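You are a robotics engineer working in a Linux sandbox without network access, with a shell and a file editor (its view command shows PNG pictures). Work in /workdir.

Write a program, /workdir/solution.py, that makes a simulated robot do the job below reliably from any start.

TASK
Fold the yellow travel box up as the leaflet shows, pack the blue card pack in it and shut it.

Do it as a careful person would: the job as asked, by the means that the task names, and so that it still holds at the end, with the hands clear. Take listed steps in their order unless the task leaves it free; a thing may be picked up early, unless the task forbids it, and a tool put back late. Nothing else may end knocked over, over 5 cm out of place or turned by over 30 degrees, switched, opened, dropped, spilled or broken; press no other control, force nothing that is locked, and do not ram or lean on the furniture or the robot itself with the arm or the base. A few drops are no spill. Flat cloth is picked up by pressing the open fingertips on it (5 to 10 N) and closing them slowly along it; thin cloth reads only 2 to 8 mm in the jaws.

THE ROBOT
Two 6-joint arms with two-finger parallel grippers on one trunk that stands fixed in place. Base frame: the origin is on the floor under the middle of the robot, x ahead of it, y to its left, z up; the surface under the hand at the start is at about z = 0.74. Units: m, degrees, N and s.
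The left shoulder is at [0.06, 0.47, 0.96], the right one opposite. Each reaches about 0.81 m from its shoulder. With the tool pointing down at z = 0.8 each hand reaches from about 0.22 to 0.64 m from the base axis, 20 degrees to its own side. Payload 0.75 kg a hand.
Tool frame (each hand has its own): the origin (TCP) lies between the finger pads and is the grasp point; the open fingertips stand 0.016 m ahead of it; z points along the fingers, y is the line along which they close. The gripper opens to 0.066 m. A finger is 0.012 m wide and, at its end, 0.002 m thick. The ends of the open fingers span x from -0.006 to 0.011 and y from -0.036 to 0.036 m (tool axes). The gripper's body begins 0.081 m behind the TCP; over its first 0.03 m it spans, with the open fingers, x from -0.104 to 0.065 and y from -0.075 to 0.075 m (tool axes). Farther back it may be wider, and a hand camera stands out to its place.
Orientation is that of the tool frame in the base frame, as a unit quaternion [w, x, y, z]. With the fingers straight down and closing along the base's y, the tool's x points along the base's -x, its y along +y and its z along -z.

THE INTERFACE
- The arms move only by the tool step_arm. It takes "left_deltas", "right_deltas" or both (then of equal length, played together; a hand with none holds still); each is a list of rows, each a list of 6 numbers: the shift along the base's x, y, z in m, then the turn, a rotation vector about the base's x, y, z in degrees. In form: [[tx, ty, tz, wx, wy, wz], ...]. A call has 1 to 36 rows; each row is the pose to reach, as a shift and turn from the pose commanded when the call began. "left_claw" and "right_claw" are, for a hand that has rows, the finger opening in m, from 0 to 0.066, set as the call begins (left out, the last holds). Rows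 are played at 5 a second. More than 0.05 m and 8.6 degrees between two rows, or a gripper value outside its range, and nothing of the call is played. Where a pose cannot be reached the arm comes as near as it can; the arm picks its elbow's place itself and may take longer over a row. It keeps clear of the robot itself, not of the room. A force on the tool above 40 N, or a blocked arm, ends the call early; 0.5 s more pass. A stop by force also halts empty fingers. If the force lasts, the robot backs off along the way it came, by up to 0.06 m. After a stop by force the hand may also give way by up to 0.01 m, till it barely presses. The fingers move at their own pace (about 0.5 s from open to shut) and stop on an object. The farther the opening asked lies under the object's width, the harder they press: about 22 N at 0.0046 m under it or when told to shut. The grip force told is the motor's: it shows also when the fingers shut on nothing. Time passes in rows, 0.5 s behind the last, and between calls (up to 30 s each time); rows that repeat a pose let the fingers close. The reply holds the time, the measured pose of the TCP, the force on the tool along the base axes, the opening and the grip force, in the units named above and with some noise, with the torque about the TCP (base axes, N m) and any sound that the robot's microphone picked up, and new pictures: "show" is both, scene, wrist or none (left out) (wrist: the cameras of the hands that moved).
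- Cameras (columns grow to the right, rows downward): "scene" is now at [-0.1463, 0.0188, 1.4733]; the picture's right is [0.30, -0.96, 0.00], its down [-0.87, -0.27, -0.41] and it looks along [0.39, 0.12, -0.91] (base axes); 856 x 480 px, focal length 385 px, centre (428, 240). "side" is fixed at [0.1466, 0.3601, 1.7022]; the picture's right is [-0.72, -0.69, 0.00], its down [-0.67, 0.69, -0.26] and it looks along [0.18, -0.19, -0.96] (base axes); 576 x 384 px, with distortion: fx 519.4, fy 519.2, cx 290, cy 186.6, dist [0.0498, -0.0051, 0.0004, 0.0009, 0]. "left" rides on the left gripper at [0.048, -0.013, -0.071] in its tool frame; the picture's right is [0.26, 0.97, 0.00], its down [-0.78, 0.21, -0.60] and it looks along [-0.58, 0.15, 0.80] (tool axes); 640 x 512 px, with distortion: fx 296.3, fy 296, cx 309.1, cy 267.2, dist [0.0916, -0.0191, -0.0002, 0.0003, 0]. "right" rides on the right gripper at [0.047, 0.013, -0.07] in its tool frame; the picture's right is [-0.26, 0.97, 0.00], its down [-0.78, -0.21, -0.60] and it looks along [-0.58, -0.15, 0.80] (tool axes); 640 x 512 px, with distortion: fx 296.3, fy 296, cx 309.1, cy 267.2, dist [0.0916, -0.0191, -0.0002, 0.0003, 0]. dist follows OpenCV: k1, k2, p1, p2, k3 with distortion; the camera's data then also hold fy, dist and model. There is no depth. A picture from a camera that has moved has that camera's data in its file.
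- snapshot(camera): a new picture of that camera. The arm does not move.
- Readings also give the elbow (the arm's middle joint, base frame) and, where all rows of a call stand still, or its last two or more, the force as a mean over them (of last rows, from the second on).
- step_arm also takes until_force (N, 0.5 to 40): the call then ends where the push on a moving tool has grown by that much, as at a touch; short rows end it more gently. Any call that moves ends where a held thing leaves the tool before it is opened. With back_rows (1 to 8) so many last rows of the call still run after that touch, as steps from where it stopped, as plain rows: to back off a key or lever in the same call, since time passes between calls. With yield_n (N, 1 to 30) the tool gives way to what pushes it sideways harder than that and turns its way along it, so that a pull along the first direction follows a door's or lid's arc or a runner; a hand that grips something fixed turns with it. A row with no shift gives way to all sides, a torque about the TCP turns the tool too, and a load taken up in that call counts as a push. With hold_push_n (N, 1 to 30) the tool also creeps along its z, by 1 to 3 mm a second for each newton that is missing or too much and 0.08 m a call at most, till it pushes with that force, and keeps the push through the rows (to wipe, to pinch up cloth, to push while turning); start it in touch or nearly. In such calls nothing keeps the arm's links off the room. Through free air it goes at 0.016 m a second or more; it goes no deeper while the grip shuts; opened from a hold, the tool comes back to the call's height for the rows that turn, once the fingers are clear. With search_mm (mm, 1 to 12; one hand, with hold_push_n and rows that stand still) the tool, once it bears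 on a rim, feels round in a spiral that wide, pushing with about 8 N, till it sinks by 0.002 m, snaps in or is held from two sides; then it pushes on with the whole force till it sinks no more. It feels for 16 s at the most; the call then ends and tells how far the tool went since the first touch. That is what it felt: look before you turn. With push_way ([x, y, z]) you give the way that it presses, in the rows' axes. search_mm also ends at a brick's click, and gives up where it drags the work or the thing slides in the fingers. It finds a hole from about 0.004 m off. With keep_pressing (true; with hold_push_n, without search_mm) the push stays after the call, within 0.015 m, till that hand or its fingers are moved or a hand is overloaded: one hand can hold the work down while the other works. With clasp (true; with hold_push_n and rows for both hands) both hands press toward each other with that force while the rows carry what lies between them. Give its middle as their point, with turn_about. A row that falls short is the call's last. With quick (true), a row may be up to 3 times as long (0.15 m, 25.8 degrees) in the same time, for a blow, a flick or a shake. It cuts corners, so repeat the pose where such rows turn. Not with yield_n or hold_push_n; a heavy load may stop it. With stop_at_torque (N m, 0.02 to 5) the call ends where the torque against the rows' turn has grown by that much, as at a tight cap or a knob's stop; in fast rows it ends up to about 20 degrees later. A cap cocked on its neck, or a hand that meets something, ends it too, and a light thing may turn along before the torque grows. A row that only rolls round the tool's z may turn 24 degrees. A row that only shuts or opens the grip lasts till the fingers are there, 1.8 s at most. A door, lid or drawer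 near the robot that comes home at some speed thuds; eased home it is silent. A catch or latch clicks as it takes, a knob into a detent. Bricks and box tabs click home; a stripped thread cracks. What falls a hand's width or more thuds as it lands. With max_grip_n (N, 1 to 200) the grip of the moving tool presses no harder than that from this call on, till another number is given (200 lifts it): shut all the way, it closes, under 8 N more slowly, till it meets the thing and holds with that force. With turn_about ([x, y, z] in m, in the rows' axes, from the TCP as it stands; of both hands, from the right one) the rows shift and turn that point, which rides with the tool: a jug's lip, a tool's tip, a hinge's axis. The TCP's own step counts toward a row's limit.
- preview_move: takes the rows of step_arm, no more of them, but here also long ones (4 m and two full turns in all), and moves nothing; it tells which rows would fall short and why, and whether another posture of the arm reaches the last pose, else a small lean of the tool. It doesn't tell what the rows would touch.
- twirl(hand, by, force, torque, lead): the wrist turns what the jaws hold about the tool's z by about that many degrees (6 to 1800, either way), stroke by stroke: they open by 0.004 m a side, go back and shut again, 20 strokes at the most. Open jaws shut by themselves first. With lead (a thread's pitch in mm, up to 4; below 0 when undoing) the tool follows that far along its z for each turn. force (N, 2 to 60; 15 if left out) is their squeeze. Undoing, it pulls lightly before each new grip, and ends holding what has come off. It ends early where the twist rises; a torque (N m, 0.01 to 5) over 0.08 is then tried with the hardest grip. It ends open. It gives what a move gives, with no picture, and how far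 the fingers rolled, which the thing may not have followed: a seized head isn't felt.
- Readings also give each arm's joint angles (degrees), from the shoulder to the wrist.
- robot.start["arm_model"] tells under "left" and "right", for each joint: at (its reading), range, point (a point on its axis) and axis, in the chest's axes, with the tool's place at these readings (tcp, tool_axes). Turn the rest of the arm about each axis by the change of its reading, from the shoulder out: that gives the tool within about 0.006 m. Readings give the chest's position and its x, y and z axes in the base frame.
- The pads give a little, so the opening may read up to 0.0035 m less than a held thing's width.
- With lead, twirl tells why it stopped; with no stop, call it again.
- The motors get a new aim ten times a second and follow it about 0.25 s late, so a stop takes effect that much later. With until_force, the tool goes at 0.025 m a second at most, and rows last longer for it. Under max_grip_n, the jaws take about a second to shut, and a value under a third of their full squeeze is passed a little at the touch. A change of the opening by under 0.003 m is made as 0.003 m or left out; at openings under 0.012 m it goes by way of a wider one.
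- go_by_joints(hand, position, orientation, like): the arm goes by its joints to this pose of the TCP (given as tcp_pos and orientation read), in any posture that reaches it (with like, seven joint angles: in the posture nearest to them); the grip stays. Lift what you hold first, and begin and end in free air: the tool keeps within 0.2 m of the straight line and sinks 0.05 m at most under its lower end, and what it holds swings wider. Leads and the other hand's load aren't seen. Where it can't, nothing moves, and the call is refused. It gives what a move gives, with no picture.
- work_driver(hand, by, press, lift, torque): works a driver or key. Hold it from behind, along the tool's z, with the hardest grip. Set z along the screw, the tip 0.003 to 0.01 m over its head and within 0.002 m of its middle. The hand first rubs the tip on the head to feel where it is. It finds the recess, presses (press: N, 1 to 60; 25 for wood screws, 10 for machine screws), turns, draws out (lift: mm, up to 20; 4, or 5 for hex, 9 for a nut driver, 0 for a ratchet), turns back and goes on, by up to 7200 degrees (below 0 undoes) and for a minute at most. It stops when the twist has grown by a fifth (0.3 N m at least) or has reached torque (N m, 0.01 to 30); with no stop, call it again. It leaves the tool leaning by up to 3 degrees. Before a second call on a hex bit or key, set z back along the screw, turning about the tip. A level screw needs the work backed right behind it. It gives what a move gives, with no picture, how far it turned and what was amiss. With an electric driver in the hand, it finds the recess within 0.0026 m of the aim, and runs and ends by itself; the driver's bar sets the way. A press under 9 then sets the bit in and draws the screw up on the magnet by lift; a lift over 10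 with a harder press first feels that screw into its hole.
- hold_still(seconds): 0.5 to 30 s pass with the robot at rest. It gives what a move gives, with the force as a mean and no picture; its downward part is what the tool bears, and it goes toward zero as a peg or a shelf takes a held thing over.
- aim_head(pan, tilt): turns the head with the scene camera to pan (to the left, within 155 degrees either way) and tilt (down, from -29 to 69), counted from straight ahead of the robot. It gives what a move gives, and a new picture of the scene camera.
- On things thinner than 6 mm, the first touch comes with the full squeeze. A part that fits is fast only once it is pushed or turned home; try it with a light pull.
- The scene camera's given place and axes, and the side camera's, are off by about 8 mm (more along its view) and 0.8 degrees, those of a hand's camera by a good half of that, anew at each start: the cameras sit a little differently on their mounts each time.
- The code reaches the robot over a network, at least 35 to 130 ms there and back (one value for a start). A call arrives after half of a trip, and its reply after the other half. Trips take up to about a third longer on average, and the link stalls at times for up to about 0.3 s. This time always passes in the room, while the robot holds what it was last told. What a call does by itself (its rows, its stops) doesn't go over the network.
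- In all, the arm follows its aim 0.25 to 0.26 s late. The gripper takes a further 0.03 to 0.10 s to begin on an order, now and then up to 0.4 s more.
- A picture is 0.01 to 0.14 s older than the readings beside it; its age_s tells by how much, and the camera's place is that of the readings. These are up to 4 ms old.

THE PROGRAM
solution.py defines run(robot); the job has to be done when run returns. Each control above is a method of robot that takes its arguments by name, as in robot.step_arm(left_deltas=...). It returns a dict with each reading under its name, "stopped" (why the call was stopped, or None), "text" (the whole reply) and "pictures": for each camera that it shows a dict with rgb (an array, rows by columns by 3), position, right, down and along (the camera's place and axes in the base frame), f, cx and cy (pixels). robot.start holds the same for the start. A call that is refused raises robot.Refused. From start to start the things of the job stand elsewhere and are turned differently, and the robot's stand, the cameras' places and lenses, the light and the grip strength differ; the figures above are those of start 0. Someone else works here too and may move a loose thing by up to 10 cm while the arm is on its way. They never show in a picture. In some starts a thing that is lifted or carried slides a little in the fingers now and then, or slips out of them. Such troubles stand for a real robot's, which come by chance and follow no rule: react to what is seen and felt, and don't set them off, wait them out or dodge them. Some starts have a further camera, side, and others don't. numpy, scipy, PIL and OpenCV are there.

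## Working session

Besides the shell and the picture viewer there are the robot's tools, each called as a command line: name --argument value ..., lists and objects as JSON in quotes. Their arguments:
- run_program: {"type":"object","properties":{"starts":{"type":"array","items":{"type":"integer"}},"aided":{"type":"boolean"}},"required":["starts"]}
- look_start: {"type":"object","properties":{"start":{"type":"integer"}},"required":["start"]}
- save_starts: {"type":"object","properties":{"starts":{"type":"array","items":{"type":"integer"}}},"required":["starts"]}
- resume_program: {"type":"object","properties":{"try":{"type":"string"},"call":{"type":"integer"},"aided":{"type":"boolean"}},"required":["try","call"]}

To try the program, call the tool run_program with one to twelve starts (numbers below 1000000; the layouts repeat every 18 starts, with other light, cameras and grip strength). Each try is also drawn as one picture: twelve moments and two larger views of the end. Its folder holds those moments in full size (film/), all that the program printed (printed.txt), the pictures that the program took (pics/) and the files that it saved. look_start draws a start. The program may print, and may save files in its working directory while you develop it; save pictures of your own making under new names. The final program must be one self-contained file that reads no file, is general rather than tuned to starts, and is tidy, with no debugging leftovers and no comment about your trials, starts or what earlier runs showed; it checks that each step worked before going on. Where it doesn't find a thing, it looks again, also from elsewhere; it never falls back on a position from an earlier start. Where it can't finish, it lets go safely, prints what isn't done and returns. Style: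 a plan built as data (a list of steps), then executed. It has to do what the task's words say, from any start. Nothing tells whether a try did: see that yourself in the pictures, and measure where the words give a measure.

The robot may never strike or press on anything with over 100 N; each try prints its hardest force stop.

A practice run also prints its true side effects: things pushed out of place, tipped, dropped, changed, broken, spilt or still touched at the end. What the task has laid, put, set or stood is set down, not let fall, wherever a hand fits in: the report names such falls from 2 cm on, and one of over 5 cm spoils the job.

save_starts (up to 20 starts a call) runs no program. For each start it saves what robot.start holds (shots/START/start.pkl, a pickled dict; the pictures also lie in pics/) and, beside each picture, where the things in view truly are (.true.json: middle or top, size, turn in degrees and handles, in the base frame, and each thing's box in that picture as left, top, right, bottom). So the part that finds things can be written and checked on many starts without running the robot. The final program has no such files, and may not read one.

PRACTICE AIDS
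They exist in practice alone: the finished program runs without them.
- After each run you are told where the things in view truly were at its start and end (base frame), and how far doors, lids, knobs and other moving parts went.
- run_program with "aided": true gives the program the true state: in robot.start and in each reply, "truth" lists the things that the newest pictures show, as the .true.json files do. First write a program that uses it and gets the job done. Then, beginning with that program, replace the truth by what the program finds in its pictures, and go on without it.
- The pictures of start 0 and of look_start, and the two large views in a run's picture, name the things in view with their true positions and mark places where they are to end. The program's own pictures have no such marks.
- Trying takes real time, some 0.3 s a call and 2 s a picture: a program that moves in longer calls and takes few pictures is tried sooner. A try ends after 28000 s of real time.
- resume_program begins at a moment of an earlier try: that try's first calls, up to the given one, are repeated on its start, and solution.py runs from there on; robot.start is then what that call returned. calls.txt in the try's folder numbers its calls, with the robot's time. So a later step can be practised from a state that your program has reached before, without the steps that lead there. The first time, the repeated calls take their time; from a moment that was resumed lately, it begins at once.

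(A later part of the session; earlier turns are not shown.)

```bash
cd /workdir && cat src/45_bench.py src/50_job.py
```

```text
# ---------------------------------------------------------------- working at the table

def parking(hand):
    return Pose([0.3, 0.36 * SIDE[hand], 0.96], attitude(-30 * SIDE[hand]))


def pressing_attitudes(hand):
    """Ways to stand a hand on its fingertips, each with a cost."""
    side = SIDE[hand]
    leans = [(0, 0)] + list(product((15, 30, 45), (90, 55, 125, 160)))
    return [(lean * 0.08 * MM + abs(heading + 45) * 0.01 * MM, attitude(heading * side, lean, toward * side))
            for (lean, toward), heading in product(leans, range(-180, 180, 45))]


class Bench(Rig):
    """The robot with what it knows of the things on the table."""

    def __init__(self, robot):
        super().__init__(robot)
        self.pack, self.leaflet, self.holder, self.held = None, np.zeros((0, 3)), None, None

    def body(self, hand):
        return arm_cloud(self.arms[hand].kinematics, self.joints(hand), self.arms[hand].width)

    def crowds(self, hand, cloud, margin=AMPLE):
        return cKDTree(self.body(hand)).query(cloud, distance_upper_bound=margin)[0].min() < margin

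    def surroundings(self):
        heights = np.arange(0, 0.25, SPACING)[:, None, None]
        leaflet = (self.leaflet + heights * [0.15, 0, 1]).reshape(-1, 3)
        return np.vstack([ROBOT_PLATE, leaflet] + ([self.pack(surface(PACK))] if self.pack else []))

    def box(self, changes=None, but=()):
        """The box's cloud, with some creases at other angles (degrees) than now."""
        angles = self.belief.angles() | {name: angle * DEG for name, angle in (changes or {}).items()}
        return box_cloud(self.belief.frame(), angles, but)

    def track(self, hand, poses):
        """The joint angles along a list of poses, and the least ease on the way."""
        kinematics = self.arms[hand].kinematics
        q, miss = kinematics.posture(poses[0])
        route = [q]
        for pose in poses[1:]:
            q, more = kinematics.solve(pose, q)
            route, miss = route + [q], max(miss, more)
        return route, min(map(kinematics.ease, route)) if miss < 0.5 * MM else -1

    def choose(self, hand, ways, width, room, least=6 * MM, tips=False):
        """Of ways (cost, poses, result), the result of the one that is best in reach and in the clear."""
        best, choice = -np.inf, None
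        for cost, poses, result in sorted(ways, key=lambda way: way[0]):
            if AMPLE - cost <= best:
                break
            clear = min(room.clearance(pose(gripper_cloud(round(width, 2), tips))) for pose in poses)
            if clear < least or clear - cost <= best:
                continue
            route, ease = self.track(hand, poses)
            if ease < 0:
                continue
            clear = min(room.clearance(arm_cloud(self.arms[hand].kinematics, q, width, tips)) for q in route)
            score = clear - cost - 0.6 * MM * max(0, 15 - ease / DEG)
            if clear >= least and score > best:
                best, choice, self.chosen = score, result, (clear, cost, ease / DEG)
        if choice is None:
            raise Failed(f"the {hand} hand has no room to work")
        return choice

    def travel(self, hand, pose, width=None, **options):
        """Takes a free hand to a pose by a clear way."""
        arm = self.arms[hand]
        widest = arm.width if width is None else max(width, arm.width)
        room = Room(self.surroundings(), self.box(), self.body(other(hand)))
        start, (goal, miss) = self.joints(hand), arm.kinematics.posture(pose)
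        if miss > 2 * MM:
            raise Failed(f"the {hand} hand cannot reach {pose.p.round(3)}")

        if self.crowds(other(hand), arm_cloud(arm.kinematics, goal, widest), 5 * MM):
            raise Failed(f"the {other(hand)} hand is in the way")

        def clearance(q):
            return room.clearance(arm_cloud(arm.kinematics, q, widest))

        def exits(q):
            here = arm.kinematics.pose(q)
            ways = [[], [drawn_back(here, 0.05)], [raised(here, 0.06)], [raised(here, 0.13)]]
            ways += [[first, Pose(first.p + [-0.02, 0.1 * SIDE[hand], 0.03], first.R)] for first in ways[1] + ways[2]]
            ways += [way + [parking(hand)] for way in ways[:4]]
            tracks = [[q] + [arm.kinematics.posture(stop)[0] for stop in way] for way in ways]
            return [track for track in tracks if np.abs(np.diff(track[:2], axis=0)).sum() < 3 or len(track) == 2]

        def length(stops):
            return (np.abs(np.diff(stops, axis=0)) * [3, 3, 3, 1, 1, 1]).max(1).sum() + 0.05 * len(stops)

        @lru_cache
        def leg(a, b):
            steps = np.linspace(a, b, 2 + int(length([a, b]) / (6 * DEG)))
            return steps, min(map(clearance, steps))

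        enough = min(18 * MM, clearance(start) - 2 * MM, clearance(goal) - 2 * MM)
        best = (-np.inf, None)
        for stops in sorted((a + b[::-1] for a, b in product(exits(start), exits(goal))), key=length):
            legs = [leg(tuple(a), tuple(b)) for a, b in zip(stops, stops[1:])]
            clear = min(clear for _, clear in legs)
            if clear > best[0]:
                best = (clear, np.vstack([steps for steps, _ in legs]))
            if clear >= enough:
                break
        if best[0] < min(enough, 7 * MM):
            raise Failed(f"the {hand} hand has no clear way")
        self.swing(hand, best[1], grip=None if width is None else {hand: width}, **options)

    def sweep(self, hand, poses, width):
        """The clouds of an arm that goes through these poses."""
        return [arm_cloud(self.arms[hand].kinematics, q, width) for q in self.track(hand, poses)[0]]

    def on_box(self, pose, force=(0, 0, 0)):
        """A stop given in the box's frame."""
        frame = self.belief.frame()
        return frame @ pose, frame.R @ force

    def picture(self, camera):
        fresh = camera in self.reply.get("pictures", {})
        return self.view(camera, self.reply if fresh else None)

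    def look(self, camera, slid=2 * MM):
        """Fits the box to a picture, allowing for ever larger slides. Returns the share of its edges found."""
        view, belief = self.picture(camera), self.belief
        before, best = (belief.x, belief.P), (-1,)
        for spread in (slid, slid + 4 * MM, slid + 12 * MM):
            belief.x, belief.P = before[0].copy(), before[1].copy()
            belief.doubt(spread, spread / 0.12)
            agree = belief.fit(view, belief.box_edges)
            if agree.sum() > 1.15 * best[0] + 5 or best[0] < 0:
                best = (agree.sum(), agree.sum() / max(len(agree), 1), belief.x, belief.P)
            if best[1] > 0.8:
                break
        belief.x, belief.P = best[2:]
        self.seen = best[:2]
        return best[1]

    def let_go(self):
        """Lifts the hand that holds the box down."""
        hand, self.holder = self.holder, None
        if hand:
            here = self.aim(hand)
            self.move({hand: [raised(here, 2 * MM), drawn_back(raised(here, 12 * MM), 15 * MM)]}, speed=0.06)

    def park(self, hand):
        if self.holder == hand:
            self.let_go()
        if self.aim(hand).gap(parking(hand))[0] > 0.03:
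            self.travel(hand, parking(hand))

    def hold(self, hand, spots, push, *clouds, force=18):
        """Presses the box down on one of some spots (mm), in line with a push (point, way) and clear of some clouds."""
        def lever(spot):
            return 0 if push is None else abs(np.cross(spot.p - np.array([*push[0], 0]) * MM, bearing(push[1]))[2])

        frame, ways = self.belief.frame(), []
        for (u, v), (cost, R) in product(spots, pressing_attitudes(hand)):
            cost += 0.06 * np.hypot(u, v) * MM * (push is None)
            spot = hand_at(np.array([u, v, 1]) * MM, R)
            stays = self.holder == hand and np.allclose(spot.p, self.held.p) and np.allclose(R, self.held.R)
            ways.append((cost + 0.1 * lever(spot) - 5 * MM * stays, [frame @ spot], (spot, stays)))
        spot, stays = self.choose(hand, ways, 0, Room(self.surroundings(), self.box(), *clouds))
        if stays:
            return
        self.let_go()
        if self.crowds(other(hand), np.vstack(self.sweep(hand, [frame @ spot, frame @ drawn_back(spot, 30 * MM)], 0))):
            self.park(other(hand))
        self.travel(hand, frame @ drawn_back(spot, 30 * MM), 0, show="wrist")
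        self.look(hand)
        self.move({hand: [self.on_box(drawn_back(spot, 5 * MM)), self.on_box(spot, -force * Z)]}, speed=0.04)
        self.holder, self.held = hand, spot


# ---------------------------------------------------------------- the job

NEAR_SPOT = np.array([0.335, 0.06])
WORK_SPOT = np.array([0.4, 0.03])
PACK_SPOT = np.array([0.36, -0.25])


def grid(us, vs):
    return list(product(us, vs))


@dataclass
class Flap:
    """A flap to be lifted by an edge. The tables go by its crease's angle."""
    crease: str
    edge: tuple
    out: float
    way: float
    slide: float
    torque: float
    lean: dict
    back: dict
    squeeze: dict
    width: float = WIDE_OPEN

    def stop(self, angle, flip, lean=None, shift=(0, 0, 0), back=None):
        """The hand's pose and push with the edge swung up by an angle."""
        def table(values):
            return np.interp(angle, list(values), list(values.values()))

        panel, out = PANELS[self.crease], bearing(self.out)
        swing = about(panel.pivot, panel.axis * angle * DEG)
        edge = np.array([*self.edge, 0]) * MM
        lean = (table(self.lean) if lean is None else lean) * DEG
        along, inside = -np.sin(lean) * out - np.cos(lean) * Z, swing.R @ Z
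        outward = unit(np.cross(along, swing.R @ np.cross(Z, out)))
        face = along - 0.09 * outward
        face = unit(face - max(0, face @ inside) * inside)
        tip = swing(edge + shift) + (table(self.back) if back is None else back) * MM * face
        tip[2] = max(tip[2], -1 * MM)
        lever = np.linalg.norm(np.cross(panel.axis, edge - panel.pivot))
        push = self.torque / lever * min(1, 0.25 + angle / 16) * Z - table(self.squeeze) * out
        return hand_at(tip, pointing(along, flip * outward), flip, self.width), swing.R @ push


@dataclass
class Sweep:
    """A panel to be led round by the closed fingers. Spots (mm) and tilts (heading, lean, toward) go from flat to bent."""
    crease: str
    angle: float
    force: float
    spots: list
    tilts: list
    holds: list

    def between(self, values, degrees):
        return np.add(values[0], np.subtract(values[1], values[0]) * np.clip(degrees / self.angle, 0, 1))

    def spot(self, degrees):
        return np.array([*self.between(self.spots, degrees), 0]) * MM

    def stop(self, belief, degrees, side, variant, push):
        """The pose in which the fingers just touch the panel at an angle, and their push."""
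        heading, lean, toward = self.between(self.tilts, degrees) + variant
        poses = fold(belief.frame(), belief.angles() | {self.crease: degrees * DEG})
        pose = hand_at(poses[self.crease](self.spot(degrees)), belief.frame().R @ attitude(heading * side, lean, toward * side))
        normal, depth = poses[self.crease].R[:, 2], 0
        for name in moved_by(self.crease):
            local = (poses[name].inverse() @ pose)(CLOSED_FINGERS)
            depth = local[BLANK.label(local) == NAMES.index(name), 2].max(initial=depth)
        return Pose(pose.p - (depth + CARD / 2) * normal, pose.R), push * normal


class Folder(Bench):
    def survey(self):
        for hand in HANDS:
            self.jump(hand, parking(hand))
        self.take(self.robot.aim_head(pan=5, tilt=55))
        view = self.picture("scene")
        score, x, y, yaw = find_blank(self.belief, view)
        self.belief.place(x, y, yaw, 20 * MM, 2 * DEG)
        self.belief.fit(view, self.belief.box_edges)
        self.pack = find_pack(self.belief, view)[1]
        self.leaflet = find_leaflet(self.belief, view)

    def calibrate_roughly(self):
        for hand in HANDS:
            side, frame = SIDE[hand], self.belief.frame()
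            spots = [hand_at(frame.p + [0.03, side * away, 0.15], attitude(-20 * side, lean, 100 * side))
                     for away, lean in ((0.05, 10), (0.1, 20), (0.15, 30), (0.2, 35))]
            room = Room(self.surroundings(), self.body(other(hand)))
            self.travel(hand, self.choose(hand, [(k * MM, [spot], spot) for k, spot in enumerate(spots)], WIDE_OPEN, room),
                        WIDE_OPEN, show="wrist")
            view = self.picture(hand)
            self.belief.fit(view, self.belief.finger_edges)
            self.belief.fit(view, self.belief.box_edges)
            self.park(hand)
        view = self.picture("scene")
        self.pack = find_pack(self.belief, view)[1]
        self.leaflet = find_leaflet(self.belief, view)

    def calibrate(self):
        for hand in HANDS:
            side = SIDE[hand]
            for point, R in (((-10, 130, 70), attitude(-90 * side, 25, 80 * side)), ((40, 120, 60), attitude(0, 35, 80 * side)),
                             ((0, 130, 70), attitude(-170 * side, 10, 90 * side))):
                self.travel(hand, self.belief.frame() @ hand_at(np.array(point) * [1, side, 1] * MM, R), WIDE_OPEN, show="wrist")
                self.look(hand, 0)

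    def clear_pack(self):
        hand = "right"
        for _ in range(3):
            if self.pack.p[1] < PACK_SPOT[1] + 0.02:
                return
            R = attitude(30, 10, -90)
            self.travel(hand, hand_at(self.pack.p + 0.09 * Z, R), WIDE_OPEN, show="wrist")
            self.pack = find_pack(self.belief, self.picture(hand))[1]
            start, end = (hand_at([*place[:2], TABLE_Z + 24 * MM], R) for place in (self.pack.p, PACK_SPOT))
            self.move({hand: [raised(start, 0.03), raised(start, 6 * MM)]}, grip={hand: 0})
            pull = 2 * unit(end.p - start.p) - 6 * Z
            self.move({hand: [(start, -6 * Z), (start, pull), (end, pull), (end, -4 * Z)]}, speed=0.06)
            self.move({hand: [raised(end, 0.01), raised(end, 0.07)]})
            self.move({hand: [raised(end, 0.09)]}, grip={hand: WIDE_OPEN}, pause=2, show="wrist")
            self.pack = find_pack(self.belief, self.picture(hand))[1]

    def drag_box(self, spot):
        spots = [(0, 150), (0, 115), (140, 95)][:3 if self.belief.angle("back")[0] < 5 else 2]
        length = (self.belief.poses()["tuck"]([0.255, 0, 0]) - self.belief.frame().p) @ self.belief.frame().R[:, 0]
        x = min(spot[0], self.leaflet[np.abs(self.leaflet[:, 1] - spot[1]) < 0.12, 0].min(initial=1) - length - 0.02)
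        for _ in range(3):
            frame = self.belief.frame()
            goal = Pose([x, spot[1], frame.p[2]])
            shift, turned = frame.gap(goal)
            if shift < 15 * MM and turned < 5 * DEG:
                return
            self.let_go()
            frames, grips = [frame.toward(goal, share) for share in (0, 0.5, 1)], {}
            clouds = [self.surroundings()] + [box_cloud(each, self.belief.angles()) for each in frames]
            self.park("right")
            for hand in HANDS:
                ways = []
                for (k, (u, v)), (cost, R) in product(enumerate(spots), pressing_attitudes(hand)):
                    grip = hand_at(np.array([u, v * SIDE[hand], 1]) * MM, R)
                    ways.append((cost + k * 2 * MM, [each @ grip for each in frames], grip))
                grips[hand] = self.choose(hand, ways, 0, Room(*clouds))
                clouds += self.sweep(hand, [raised(frame @ grips[hand], 0.04)] + [each @ grips[hand] for each in frames], 0)
                self.travel(hand, raised(frame @ grips[hand], 0.04), 0, show="wrist")
                self.look(hand)
            frame = self.belief.frame()
            frames = [frame.toward(goal, share) for share in np.linspace(0, 1, 5)]
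            self.move({hand: [raised(frame @ grip, 5 * MM), (frame @ grip, -6 * Z)] for hand, grip in grips.items()}, speed=0.04)
            paths = {}
            for hand, grip in grips.items():
                pull = 2 * unit((goal @ grip).p - (frame @ grip).p) - 6 * Z
                paths[hand] = [(each @ grip, pull) for each in frames] + [(goal @ grip, -6 * Z)]
            self.move(paths, speed=0.05, spin=15)
            ends = [self.tool(hand)(TIP_Z * Z + TIP_X * X) for hand in HANDS]
            self.move({hand: [raised(self.aim(hand), 4 * MM), raised(self.aim(hand), 0.07)] for hand in HANDS}, show="wrist")
            self.belief.place(*goal.p[:2], 0, 10 * MM, 4 * DEG)
            for hand in HANDS:
                self.look(hand, 0)

    def plan_lift(self, hand, flap, angles, holds, leans=()):
        """Picks the way round for the hand, and has the other hand hold the box clear of its path."""
        frame, ways = self.belief.frame(), []
        for flip in (1, -1):
            stops = [flap.stop(0, flip, lean) for lean in leans] + [flap.stop(angle, flip) for angle in angles]
            poses = [frame @ pose for pose, _ in stops]
            ways.append((0.2 * (poses[0].R[:, 0] @ (frame(np.mean(holds, 0) @ [X, Y] * MM) - poses[0].p) < 0) * 0.02, poses, (flip, poses)))
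        flip, poses = self.choose(hand, ways, flap.width, Room(self.surroundings(), self.box(but=moved_by(flap.crease))))
        self.hold(other(hand), holds, (flap.edge, flap.out) if leans else None, *self.sweep(hand, poses, flap.width),
                  *[self.box({flap.crease: angle}) for angle in angles])
        return flip

    def swing_up(self, hand, flap, flip, first, last, dwell):
        """Swings a flap up from one angle to another, holds it there a while and lets it spring back."""
        for a, b in zip((first, 30, 90), (30, 90, last)):
            if a < min(b, last):
                self.move({hand: [self.on_box(*flap.stop(each, flip)) for each in np.linspace(max(a, first), min(b, last), 7)]}, speed=0.03, spin=20)
                self.note(f"{flap.crease} {min(b, last)}")
        self.take(self.robot.hold_still(seconds=dwell))
        self.belief.expect(flap.crease, 0.5 * last, 4 + 0.05 * last)
        self.move({hand: [self.on_box(flap.stop(each, flip)[0]) for each in np.linspace(last, max(5, 0.5 * last - 12), 6)]}, speed=0.06)
        self.move({hand: [drawn_back(self.aim(hand), 0.04)]}, show="wrist")
        self.look(hand)
        self.note("rest %.0f" % self.belief.angle(flap.crease)[0])

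    def raise_flap(self, hand, flap, angle, holds, dwell):
        """Reaches under a flap that already stands off the table, and swings it up."""
        first = max(4, self.belief.angle(flap.crease)[0] - 10)
        flip = self.plan_lift(hand, flap, np.linspace(first, angle, 6), holds)
        outside = flap.stop(first, flip, shift=16 * MM * bearing(flap.out))[0]
        self.travel(hand, self.belief.frame() @ raised(outside, 20 * MM), flap.width, show="wrist")
        self.look(hand)
        self.move({hand: [self.on_box(outside), self.on_box(flap.stop(first, flip)[0])]}, speed=0.04)
        self.swing_up(hand, flap, flip, first, angle, dwell)

    def scoop(self, hand, flap, angle, holds):
        """Works a fingertip under the edge of a flat flap and bends it up a little."""
        flip = self.plan_lift(hand, flap, np.linspace(0, angle, 4), holds, leans=[5])
        out = bearing(flap.out)
        along = np.cross(Z, out) * np.sign(flap.slide)
        start = -abs(flap.slide)

        def stop(lean, way, away, height, push=0, down=0, drag=0):
            pose = flap.stop(0, flip, lean, (way * along + away * out + (height - 1) * Z) * MM, 0)[0]
            return self.on_box(pose, drag * along - push * out - down * Z)

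        def felt(lean):
            tip = [TIP_X, flip * flap.width / 2, TIP_Z]
            miss = self.belief.frame().R.T @ (self.tool(hand)(tip) - stop(lean, 0, 0, 0)[0](tip)) / MM
            return miss @ along, miss @ out, miss[2]

        self.travel(hand, stop(5, start, 10, 25)[0], flap.width, show="wrist")
        self.look(hand)
        self.move({hand: [stop(5, start, 6, 8)]})
        self.move({hand: [stop(5, start, 5, 0, 0, 4), stop(5, start, 0, 0, 6.5, 4)]}, speed=0.02)
        way, away, table = felt(5)
        self.note("edge %.1f %.1f %.1f" % felt(5))
        self.move({hand: [stop(5, way, away, table, 4, 1), stop(5, way, away, table + 4, 4, -0.5)]}, speed=0.008)
        self.note("nudged %.1f %.1f %.1f" % felt(5))
        self.move({hand: [stop(5, way, away + 1, table + 3), stop(5, way, away + 7, table + 4)]}, speed=0.012)
        self.note("dropped %.1f %.1f %.1f" % felt(5))
        self.move({hand: [stop(10, start, away + 5, table, 0, 4), stop(10, start, away, table, 6, 4)]}, speed=0.02)
        self.note("second %.1f %.1f %.1f" % felt(10))
        lean = flap.lean[0]
        self.move({hand: [stop(12, start * 0.8, away, table, 5, 3, 4), stop(lean, 0, away - 4, table, 5, 2, 4)]},
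                  speed=0.015, spin=15, show="wrist")
        self.belief.expect(flap.crease, 4, 4)
        self.look(hand)
        self.note("wedged %.1f %.1f %.1f" % felt(lean))
        self.swing_up(hand, flap, flip, 8, angle, 2)

    def sweep_round(self, hand, sweep, extra=0):
        """Leads a panel round its crease with the closed fingers on its outer face, holds it there and lets it go."""
        name, angle, now = sweep.crease, sweep.angle + extra, self.belief.angle(sweep.crease)[0]
        margin = 10 * MM / np.linalg.norm(np.cross(PANELS[name].axis, sweep.spot(0) - PANELS[name].pivot)) / DEG

        def stops(a, b, variant, push=0):
            angles = np.linspace(a, b, 2 + int(abs(b - a) / 10))
            return [sweep.stop(self.belief, each, SIDE[hand], variant, push) for each in angles]

        ways = []
        for variant in product((0, -20, 20), (0, -6, 6), (0, -12, 12)):
            poses = [pose for pose, _ in stops(now - margin, angle, variant)][::-2][::-1]
            ways.append((np.abs(variant) @ [0.1, 0.3, 0.2] * MM, poses, (variant, poses)))
        variant, poses = self.choose(hand, ways, 0, Room(self.surroundings(), self.box(but=moved_by(name))), 3 * MM, True)
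        self.hold(other(hand), sweep.holds, None, *self.sweep(hand, poses, 0),
                  *[self.box({name: each}) for each in np.linspace(now, angle, 6)])
        self.travel(hand, drawn_back(stops(now - margin, now, variant)[0][0], 0.06), 0, show="wrist")
        self.look(hand)
        self.move({hand: stops(now - margin, now, variant)[:1]})
        self.note(name)
        self.move({hand: stops(now, (now + angle) / 2, variant, sweep.force)}, speed=0.05)
        self.note(name)
        self.move({hand: stops((now + angle) / 2, angle, variant, sweep.force)}, speed=0.05)
        self.take(self.robot.hold_still(seconds=15))
        self.note(name)
        self.belief.expect(name, 0.58 * angle, 6)
        self.move({hand: stops(angle, 0.55 * angle - margin, variant)}, speed=0.06)
        self.move({hand: [drawn_back(self.aim(hand), 0.06)]}, show="wrist")
        self.look(hand)
        self.note(name + " %.0f±%.0f" % self.belief.angle(name))

    def roll_wall(self, hand, holds):
        """Rolls a side wall's inner panel over the ears with one finger, and squeezes it home against the other."""
        side = SIDE[hand]

        def stop(v, w, lean, width, *push):
            R = turn(-10 * DEG * Y) @ attitude(180, lean, 90 * side)
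            return self.on_box(hand_at(np.array([-5, v * side, w]) * MM, R, side, width * MM), (0, push[0] * side, push[1]))

        def outside():
            edge = (self.belief.frame().inverse() @ self.belief.poses()[hand + " inner"])([0, 0.188 * side, 0]) / MM
            return stop(edge[1] * side + 8, edge[2] - 16, 35, 50, 0, 0)[0]

        poses = [outside()] + [stop(*row)[0] for row in ROLL_OVER + FOLD_DOWN]
        self.hold(other(hand), holds, ((0, 90 * side), 90), *self.sweep(hand, poses, 0.05))
        self.travel(hand, drawn_back(outside(), 0.04), 0.05, show="wrist")
        self.look(hand)
        self.move({hand: [outside()]})
        self.note("outside")
        self.move({hand: [stop(*row) for row in ROLL_OVER[:3]]}, speed=0.04)
        self.note("upright")
        self.move({hand: [stop(*row) for row in ROLL_OVER[3:]]}, speed=0.04)
        self.note("level")
        for row in FOLD_DOWN:
            self.move({hand: [stop(*row)]}, speed=0.04, grip={hand: row[3] * MM}, pause=2 if row[3] else 6)
            self.note("down %d" % row[3])
        self.move({hand: [self.aim(hand)]}, grip={hand: 0.024}, pause=3)
        self.note("opened")
        self.move({hand: [drawn_back(self.aim(hand), 0.075)]}, show="wrist")
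        for name in ("outer", "top", "inner", "front ear", "back ear"):
            self.belief.expect(f"{hand} {name}", 90, 2)
        self.look(hand)
        self.note("done")

    def note(self, tag):
        pass


WING = Flap("left wing", (165, 120.5), 90, 90, 22, 0.08, lean={0: 35}, back={0: 5, 15: 8}, squeeze={10: 3, 30: 1.5})
BACK = Flap("back", (165, 120.5), 90, 0, 22, 0.19, lean={0: 40, 15: 45}, back={0: 12, 30: 15, 70: 18}, squeeze={15: 1.5, 60: 0})
FRONT = Flap("front", (-102, 40), 180, 180, 22, 0.19, lean={0: 28, 40: 25}, back={0: 5, 15: 7, 80: 11},
             squeeze={5: 3, 25: 1.5, 50: 0})


BACK_OVER = Sweep("back", 150, 1.4, [(180, 70)] * 2, [(170, 60, 95), (160, 58, 75)], grid((-30, 0), (-115, -130, -160)))


def ear(hand, wall):
    side, way = SIDE[hand], {"front": -1, "back": 1}[wall]
    tilts = {"front": [(-15, 45, 108), (5, 50, 95)], "back": [(-58, 45, 72), (-15, 50, 103)]}[wall]
    return Sweep(f"{hand} {wall} ear", 122, 1.2, [(way * 64, side * 130), (way * 74, side * 129)], tilts,
                 grid((-30, -15, 0, 15), -side * np.array([-20, 0, 25, 45, 65])))


def side_flap(hand):
    side = SIDE[hand]
    return Flap(hand + " outer", (-8, 187.5 * side), 90 * side, 90, -16 * side, 0.13, lean={0: 30, 75: 30, 115: 45},
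                back={0: 6, 35: 9, 80: 14, 115: 20}, squeeze={10: 3, 30: 2, 60: 0}, width=0.056)


# The inner fingertip's way in rolling a side wall over: v, w (mm), lean, opening (mm), push along v and w (N).
ROLL_OVER = [(128, 72, 35, 50, -1.2, 0.6), (108, 81, 32, 50, -1.4, 0), (92, 82, 30, 50, -2.5, 0), (72, 79, 28, 50, -2.5, -1.5),
             (58, 66, 22, 50, -1.5, -2.5), (54, 49, 15, 50, 0, -3)]
FOLD_DOWN = [(54, 45, 13, 40, 0, -3), (59, 30, 6, 33, 0, -2.5), (67, 20, 2, 25, 0, -2), (76, 15, 0, 16, 0, -1), (88, 14, 0, 0, 0, 0)]
```

```bash
cd /workdir && cat src/30_vision.py src/35_things.py
```

```text
# ---------------------------------------------------------------- seeing

class View:
    """One picture with its lens, and the readings of the arms when it was taken."""

    def __init__(self, camera, picture, joints, widths):
        self.camera, self.joints, self.widths = camera, joints, widths
        self.rgb = picture["rgb"]
        self.focal = np.array([picture["f"], picture.get("fy", picture["f"])])
        self.centre = np.array([picture["cx"], picture["cy"]])
        self.dist = np.array(picture.get("dist", np.zeros(5)), float)
        axes = np.array([picture["right"], picture["down"], picture["along"]]).T
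        self.stated = Pose(picture["position"], turn(rotvec(axes)))
        smooth = cv2.GaussianBlur(self.rgb.astype(np.float32), (0, 0), 0.7)
        red, green, blue = np.moveaxis(smooth, -1, 0)
        self.bright = smooth.max(-1)
        self.light = np.log(red + green + 20)
        self.yellow = (green - blue) / (green + blue + 10)
        self.blue = (blue - red) / (blue + red + 10)

    def project(self, pose, points):
        local = pose.inverse()(points)
        flat = local[..., :2] / np.maximum(local[..., 2:], 1e-3)
        square = np.minimum((flat ** 2).sum(-1, keepdims=True), 3)
        return flat * (1 + self.dist[0] * square + self.dist[1] * square ** 2) * self.focal + self.centre

    def rays(self, pose, pixels):
        bent = (np.asarray(pixels) - self.centre) / self.focal
        flat = bent
        for _ in range(5):
            square = np.minimum((flat ** 2).sum(-1, keepdims=True), 3)
            flat = bent / (1 + self.dist[0] * square + self.dist[1] * square ** 2)
        return unit(np.concatenate([flat, np.ones_like(flat[..., :1])], -1) @ pose.R.T)

    def inside(self, pixels, margin=3):
        return ((pixels > margin) & (pixels < np.array(self.rgb.shape[1::-1]) - 1 - margin)).all(-1)

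    def across(self, pose, points, tangents):
        """Where lines show: pixels, the picture's normals, and the pixels that they move per metre."""
        pixels = self.project(pose, points)
        slopes = np.stack([self.project(pose, points + 1e-5 * axis) - pixels for axis in (X, Y, Z)], -1) / 1e-5
        along = np.einsum("nij,nj->ni", slopes, tangents)
        normals = unit(along[:, ::-1] * [1, -1] + 1e-9)
        return pixels, normals, np.einsum("ni,nij->nj", normals, slopes)


def sample(image, pixels):
    return map_coordinates(image, [pixels[..., 1], pixels[..., 0]], order=1, mode="nearest")


def find_steps(profiles, reach, usable=True):
    """The strongest fall in each profile (half-pixel samples, centred): its offset in pixels and its size."""
    falls = (profiles[:, :-6] - profiles[:, 6:]) * usable
    offsets = (np.arange(falls.shape[1]) - (falls.shape[1] - 1) / 2) / 2
    best = (falls * (np.abs(offsets) <= reach[:, None]) / (1 + (offsets / reach[:, None]) ** 2 / 2)).argmax(1)
    rows = np.arange(len(best))
    window = profiles[rows[:, None], best[:, None] + np.arange(7)]
    share = np.clip((window - window[:, -1:]) / (window[:, :1] - window[:, -1:] + 1e-9), 0, 1)
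    return offsets[best] + (share.sum(1) - 3.5) / 2, falls[rows, best]


def blocked(hulls, origin, rays):
    """Which rays meet one of the convex bodies, each given by its planes."""
    hit = np.zeros(rays.shape[:-1], bool)
    for planes in hulls:
        room, speed = -(planes[:, :3] @ origin + planes[:, 3]), rays @ planes[:, :3].T
        length = room / np.where(np.abs(speed) < 1e-9, 1e-9, speed)
        enter = np.where(speed < 0, length, 0).max(-1)
        hit |= (enter < np.where(speed >= 0, length, np.inf).min(-1)) & (enter > 0)
    return hit


def hull(corners, margin):
    return ConvexHull(corners).equations - [0, 0, 0, margin]


class Belief:
    """What is known of the box and of the robot's own errors, kept as an extended Kalman filter."""
    OFFSETS = {"left": slice(0, 6), "right": slice(6, 12)}
    MOUNT = {"left": slice(12, 18), "right": slice(18, 24), "scene": slice(24, 30)}
    BOX = slice(30, 36)
    ANGLES = slice(36, 36 + len(CREASES))
    SLOP = slice(ANGLES.stop, ANGLES.stop + 6)

    def __init__(self, kinematics):
        self.kinematics = kinematics
        self.x = np.zeros(self.SLOP.stop)
        self.x[self.BOX][2] = TABLE_Z + CARD / 2
        spread = np.zeros_like(self.x)
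        for hand in HANDS:
            spread[self.OFFSETS[hand]] = np.array([1, 1, 1, 2.5, 2.5, 2.5]) * DEG
            spread[self.MOUNT[hand]] = [5 * MM] * 3 + [0.4 * DEG] * 3
        spread[self.MOUNT["scene"]] = [8 * MM, 8 * MM, 12 * MM] + [0.8 * DEG] * 3
        spread[self.BOX] = [0, 0, 1 * MM, 0, 0, 0]
        self.P = np.diag(spread ** 2 + 1e-12)

    def frame(self):
        x = self.x[self.BOX]
        return Pose(x[:3], turn([x[3], x[4], 0]) @ turn(x[5] * Z))

    def angles(self):
        return dict(zip(CREASES, self.x[self.ANGLES]))

    def poses(self):
        return fold(self.frame(), self.angles())

    def angle(self, name):
        """A crease's angle and its uncertainty, in degrees."""
        k = self.ANGLES.start + CREASES.index(name)
        return self.x[k] / DEG, np.sqrt(self.P[k, k]) / DEG

    def forget(self, k, value, spread):
        self.x[k] = value
        self.P[k, :] = self.P[:, k] = 0
        self.P[k, k] = spread ** 2 + 1e-12

    def expect(self, name, degrees, spread):
        self.forget(self.ANGLES.start + CREASES.index(name), degrees * DEG, spread * DEG)

    def place(self, x, y, yaw, spread, turned):
        for k, value, doubt in ((0, x, spread), (1, y, spread), (5, yaw, turned)):
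            self.forget(self.BOX.start + k, value, doubt)

    def doubt(self, spread, turned):
        """The box may have slid and turned by so much."""
        for k, doubt in ((0, spread), (1, spread), (5, turned)):
            self.P[self.BOX.start + k, self.BOX.start + k] += doubt ** 2

    def tool(self, hand, joints):
        return self.kinematics[hand].pose(joints + self.x[self.OFFSETS[hand]])

    def camera(self, view):
        """The camera's true pose, and the screw (spin, shift at the origin) by which each state moves it."""
        screws, pose = np.zeros((len(self.x), 6)), view.stated
        if view.camera in HANDS:
            arm, joints = self.kinematics[view.camera], view.joints[view.camera]
            tool, axes, points = arm.forward(joints + self.x[self.OFFSETS[view.camera]])
            pose = tool @ arm.pose(joints).inverse() @ pose
            screws[self.OFFSETS[view.camera]] = np.hstack([axes, np.cross(points, axes)])
        for part in (self.MOUNT[view.camera], self.SLOP):
            pose = pose @ Pose(self.x[part][:3], turn(self.x[part][3:]))
            screws[part] = np.block([[np.zeros((3, 3)), pose.R.T], [pose.R.T, np.cross(pose.p, pose.R.T)]])
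        return pose, screws

    def robot_hulls(self, view):
        hulls = []
        for hand in HANDS:
            joints = view.joints[hand] + self.x[self.OFFSETS[hand]]
            tool, _, points = self.kinematics[hand].forward(joints)
            parts = gripper_parts(view.widths[hand])
            if hand == view.camera:
                hulls += [hull(tool(part), 1 * MM) for part in parts[:4]]
                continue
            hulls += [hull(tool(part), 5 * MM) for part in parts]
            cube = block((-40, 40), (-40, 40), (-40, 40))
            hulls += [hull(np.vstack([cube + points[a], cube + points[b]]), 0) for a, b in ((1, 2), (2, 4))]
        if view.camera == "scene":
            hulls.append(hull(block((-300, 175), (-620, 620), (815, 835)), 3 * MM))
        return hulls

    def search(self, view, pixels, normals, J, P, scale):
        """Pixels along each normal, as far out as the edge may lie."""
        spread = np.sqrt(np.maximum(((J @ P) * J).sum(1), 0))
        reach = np.clip(scale * spread + 2, 2, 40)
        span = np.ceil(reach.max()) + 2
        return pixels[:, None] + normals[:, None] * np.arange(-span, span + 0.1, 0.5)[:, None], reach

    def box_edges(self, view, P, scale):
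        """How far the box's edges show from where they are expected, and how that hangs on the state."""
        camera, screws = self.camera(view)
        poses = self.poses()
        R = np.array([poses[name].R for name in NAMES])[BLANK.panel]
        origins = np.array([poses[name].p for name in NAMES])[BLANK.panel]
        points = np.einsum("nij,nj->ni", R, BLANK.point) + origins
        outward, up = np.einsum("nij,nj->ni", R, BLANK.normal), R[:, :, 2]
        sight = unit(camera.p - points)
        facing, edge_on = (sight * up).sum(1), (sight * outward).sum(1)
        points = points + up * (-np.sign(facing * edge_on) * CARD / 2 * ~BLANK.hinged)[:, None]
        pixels, normals, pull = view.across(camera, points, np.cross(up, outward))
        flip = np.sign((pull * outward).sum(1))[:, None]
        normals, pull = normals * flip, pull * flip
        keep = np.flatnonzero(view.inside(pixels, 6) & (camera.inverse()(points)[:, 2] > 0.03))
        rays = view.rays(camera, pixels[keep, None] + normals[keep, None] * np.array([-4, -2.5, 2.5, 4])[:, None])
        label, reach = BLANK.cast(poses, camera.p, rays)
        own = BLANK.panel[keep, None]
        far = np.linalg.norm(points[keep] - camera.p, axis=1)
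        clear = (label[:, :2] == own).all(1) & (label[:, 2] == label[:, 3]) & (label[:, 2] != own[:, 0])
        clear &= ~blocked(self.robot_hulls(view), camera.p, rays[:, [0, 3]]).any(1)
        bare = label[:, 2] < 0
        behind = np.array([poses[name].R[:, 2] for name in NAMES])[label[:, 2]]
        creased = BLANK.hinged[keep] & (np.abs((behind * up[keep]).sum(1)) < 0.85)
        clear &= bare | creased | (~BLANK.hinged[keep] & (reach[:, 2] > far + 6 * MM))
        keep, bare = keep[clear], bare[clear]
        if not len(keep):
            return np.zeros((0, len(self.x))), np.zeros(0), np.zeros(0), np.zeros(0, bool), pixels[keep]
        points, pixels, normals, pull = points[keep], pixels[keep], normals[keep], pull[keep]

        J = -np.hstack([np.cross(points, pull), pull]) @ screws.T
        J[:, self.BOX] = np.hstack([pull, np.cross(points - poses["floor"].p, pull)])
        for k, name in enumerate(CREASES):
            moved = np.isin(BLANK.panel[keep], [j for j, other in enumerate(NAMES) if name in carried_by(other)])
            axis, pivot = poses[name].R @ PANELS[name].axis, poses[name](PANELS[name].pivot)
            J[:, self.ANGLES.start + k] = moved * (np.cross(axis, points - pivot) * pull).sum(1)

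        line, reach = self.search(view, pixels, normals, J, P, scale)
        yellow, light, bright = (sample(image, line) for image in (view.yellow, view.light, view.bright))
        seen = view.inside(line, 1)
        card = seen[:, :-6] & seen[:, 6:] & (yellow[:, :-6] > 0.3)
        miss, fall = find_steps(yellow, reach, card & (bright[:, 6:] > 25))
        found = fall > 0.13
        if not bare.all():
            both = card & (yellow[:, 6:] > 0.3)
            darker, down = find_steps(light, reach, both)
            lighter, rise = find_steps(-light, reach, both)
            miss = np.where(bare, miss, np.where(down > rise, darker, lighter))
            found = np.where(bare, found, np.maximum(down, rise) > 0.07)
        noise = np.where(bare, 1.0, 2.0)
        return J, miss, noise, found, pixels + normals * miss[:, None]

    def finger_edges(self, view, P, scale):
        """The same for the outline of the camera's own open fingers."""
        camera, screws = self.camera(view)
        tool = self.tool(view.camera, view.joints[view.camera])
        width, lines = view.widths[view.camera], []
        for sign in (1, -1):
            ends = [[finger_corner(back, side, face, sign, width) for back in (1 * MM, 36 * MM)]
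                    for side, face in ((-1, 0), (1, 1))]
            ends.append([finger_corner(0, side, 0, sign, width) for side in (-1, 1)])
            middle = finger_corner(20 * MM, 1, 0, sign, width)
            for (a, b), count in zip(ends, (18, 18, 8)):
                lines += [(a + share * (b - a), b - a, middle) for share in np.linspace(0.1, 0.9, count)]
        points, tangents, middles = np.moveaxis(np.array(lines), 1, 0)
        points = tool(points)
        pixels, normals, pull = view.across(camera, points, unit(tangents) @ tool.R.T)
        flip = np.sign(((pixels - view.project(camera, tool(middles))) * normals).sum(1))[:, None]
        normals, pull = normals * flip, pull * flip
        J = np.zeros((len(points), len(self.x)))
        mount = self.MOUNT[view.camera]
        J[:, mount] = -np.hstack([np.cross(points, pull), pull]) @ screws[mount].T
        line, reach = self.search(view, pixels, normals, J, P, scale)
        bright = sample(view.bright, line)
        miss, rise = find_steps(-bright, reach, bright[:, :-6] < 90)
        return J, miss, np.full(len(miss), 0.7), rise > 22, pixels + normals * miss[:, None]

    def fit(self, view, edges):
        """Takes in one picture. Tells for each edge point in view whether it shows where it is now expected."""
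        slop = [0.6 * MM] * 3 + [0.15 * DEG] * 3 if view.camera in HANDS else [0.1 * MM] * 3 + [0.01 * DEG] * 3
        for k, spread in zip(range(self.SLOP.start, self.SLOP.stop), slop):
            self.forget(k, 0, spread)
        start, prior = self.x.copy(), self.P
        P = prior
        for narrow in (1, 0.6, 0.35, 0.2, 0.1, 0.03, 0, 0):
            J, miss, noise, found, pixels = edges(view, narrow ** 2 * prior + P * (narrow < 1), 2.5)
            target = miss + J @ (self.x - start)
            width = noise + narrow * np.sqrt(np.maximum(((J @ prior) * J).sum(1), 0))
            left = miss
            for _ in range(6):
                weight = found / (1 + (left / width) ** 2) ** 2 / (8 * noise ** 2)
                P = np.linalg.solve(np.eye(len(start)) + prior @ J.T @ (J * weight[:, None]), prior)
                step = P @ J.T @ (weight * target)
                left = target - J @ step
                width = np.maximum(noise, 0.8 * width)
            self.x = start + step
        self.P = (P + P.T) / 2
        agree = found & (np.abs(left) < 1.5 * noise)
        view.matched = pixels[agree]
        return agree


def table_map(view, pose, height, cell):
    """The picture's pixel for each cell of a level grid, and the grid."""
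    xs, ys = np.meshgrid(np.arange(-0.1, 1.0, cell), np.arange(-0.7, 0.8, cell), indexing="ij")
    grid = np.stack([xs, ys, np.full_like(xs, height)], -1)
    pixels = view.project(pose, grid)
    return pixels, grid, view.inside(pixels) & (pose.inverse()(grid)[..., 2] > 0.05)


def find_blank(belief, view):
    """The flat blank's place and heading, and how well its shape fits there (up to 1)."""
    cell = 4 * MM
    pixels, grid, seen = table_map(view, belief.camera(view)[0], TABLE_Z, cell)
    bright = sample(view.bright, pixels)
    lit = seen & (bright > 0.45 * np.percentile(bright[seen], 90))
    evidence = (lit * np.clip((sample(view.yellow, pixels) - 0.33) / 0.08, -1, 1)).astype(np.float32)
    near = np.stack(np.meshgrid(*[np.arange(-72, 73) * cell] * 2, indexing="ij"), -1)
    best = (-np.inf,)
    for yaw in np.arange(-180, 180, 3) * DEG:
        shape = (BLANK.label(near @ turn(yaw * Z)[:2, :2]) >= 0).astype(np.float32)
        rim = cv2.dilate(shape, np.ones((9, 9))) - shape
        score = cv2.filter2D(evidence, -1, shape - rim, borderType=cv2.BORDER_CONSTANT) / (shape + rim).sum()
        at = np.unravel_index(score.argmax(), score.shape)
        best = max(best, (score[at], *grid[at][:2], yaw))
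    return best


PACK = block((-37, 37), (-27, 27), (0, 24))


def blue_patches(view):
    """The pixels of the largest blue patches, by ever stricter measures of blue."""
    for least in (0.03, 0.16, 0.3):
        blue = cv2.morphologyEx(np.uint8((view.blue > least) & (view.bright > 25)), cv2.MORPH_OPEN, np.ones((3, 3)))
        _, labels, stats, _ = cv2.connectedComponentsWithStats(blue)
        for k in 1 + np.argsort(-stats[1:, cv2.CC_STAT_AREA])[:8]:
            if np.percentile(view.blue[labels == k], 90) > 0.2:
                yield np.argwhere(labels == k)[:, ::-1]


def find_pack(belief, view):
    """The pose of the pack's underside on the table, and how well its shape fits there (up to 1)."""
    camera = belief.camera(view)[0]
    best = (0, None)
    for patch in blue_patches(view):
        middle = patch.mean(0)
        ray = view.rays(camera, middle)
        place = camera.p + ray * (TABLE_Z + 0.02 - camera.p[2]) / min(ray[2], -0.1)
        size = 0.07 * view.focal[0] / np.linalg.norm(place - camera.p)
        if not 0.15 < len(patch) / size ** 2 < 2 or not 0.1 < place[0] < 0.8 or abs(place[1]) > 0.6:
            continue
        zoom = 60 / size
        pixels = middle + np.stack(np.meshgrid(*[np.arange(-80, 80) / zoom] * 2), -1)
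        tone = sample(view.blue, pixels)
        evidence = np.clip((tone - np.median(tone) - 0.2) / 0.1, -1, 1)
        _, labels = cv2.connectedComponents(np.uint8(evidence > 0))
        cells = np.argwhere(labels == 1 + np.bincount(labels.ravel(), minlength=2)[1:].argmax())
        if len(cells) < 500:
            continue
        cv2.fillConvexPoly(evidence, cv2.convexHull(np.int32(cells[:, ::-1])), 1)
        evidence *= view.inside(pixels) & ~blocked(belief.robot_hulls(view), camera.p, view.rays(camera, pixels))
        outside = np.maximum(evidence, 0).sum()

        def misfit(x):
            corners = view.project(camera, Pose([*x[:2], TABLE_Z], turn(x[2] * 20 * Z))(PACK))
            outline = cv2.convexHull(np.int32(16 * (corners - pixels[0, 0]) * zoom))
            shape = cv2.fillConvexPoly(np.zeros((160, 160), np.uint8), outline, 255, cv2.LINE_AA, 4)
            return -(shape * evidence).sum() / 255 / max(outside, 0.7 * shape.sum() / 255)

        for yaw in np.arange(-60, 91, 30) * DEG:
            first = np.array([*place[:2], yaw / 20])
            fit = minimize(misfit, first, method="Nelder-Mead", options={
                "initial_simplex": first + np.vstack([np.zeros(3), 6 * MM * np.eye(3)]), "xatol": 1e-4})
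            if -fit.fun > best[0]:
                best = (-fit.fun, Pose([*fit.x[:2], TABLE_Z], turn(np.arctan(np.tan(fit.x[2] * 20)) * Z)))
    return best


def find_leaflet(belief, view):
    """Points along the foot of the white leaflet that stands beyond the blank."""
    pixels, grid, seen = table_map(view, belief.camera(view)[0], TABLE_Z, 4 * MM)
    blue, bright, yellow = (sample(image, pixels) for image in (view.blue, view.bright, view.yellow))
    table = seen & (yellow < 0.3) & (np.linalg.norm(grid - belief.frame()([0.1, 0, 0]), axis=-1) < 0.2)
    tone, light = np.median(blue[table]), np.median(bright[table])
    white = seen & (np.abs(blue - tone - 0.25) < 0.14) & (bright > 0.85 * light)
    white &= grid[..., 0] > belief.frame().p[0] + 0.15
    count, labels = cv2.connectedComponents(cv2.morphologyEx(np.uint8(white), cv2.MORPH_OPEN, np.ones((2, 2))))
    white &= (np.bincount(labels.ravel()) > 150)[labels] & (labels > 0)
    columns = np.flatnonzero(white.any(0))
    return grid[white.argmax(0)[columns], columns]
```

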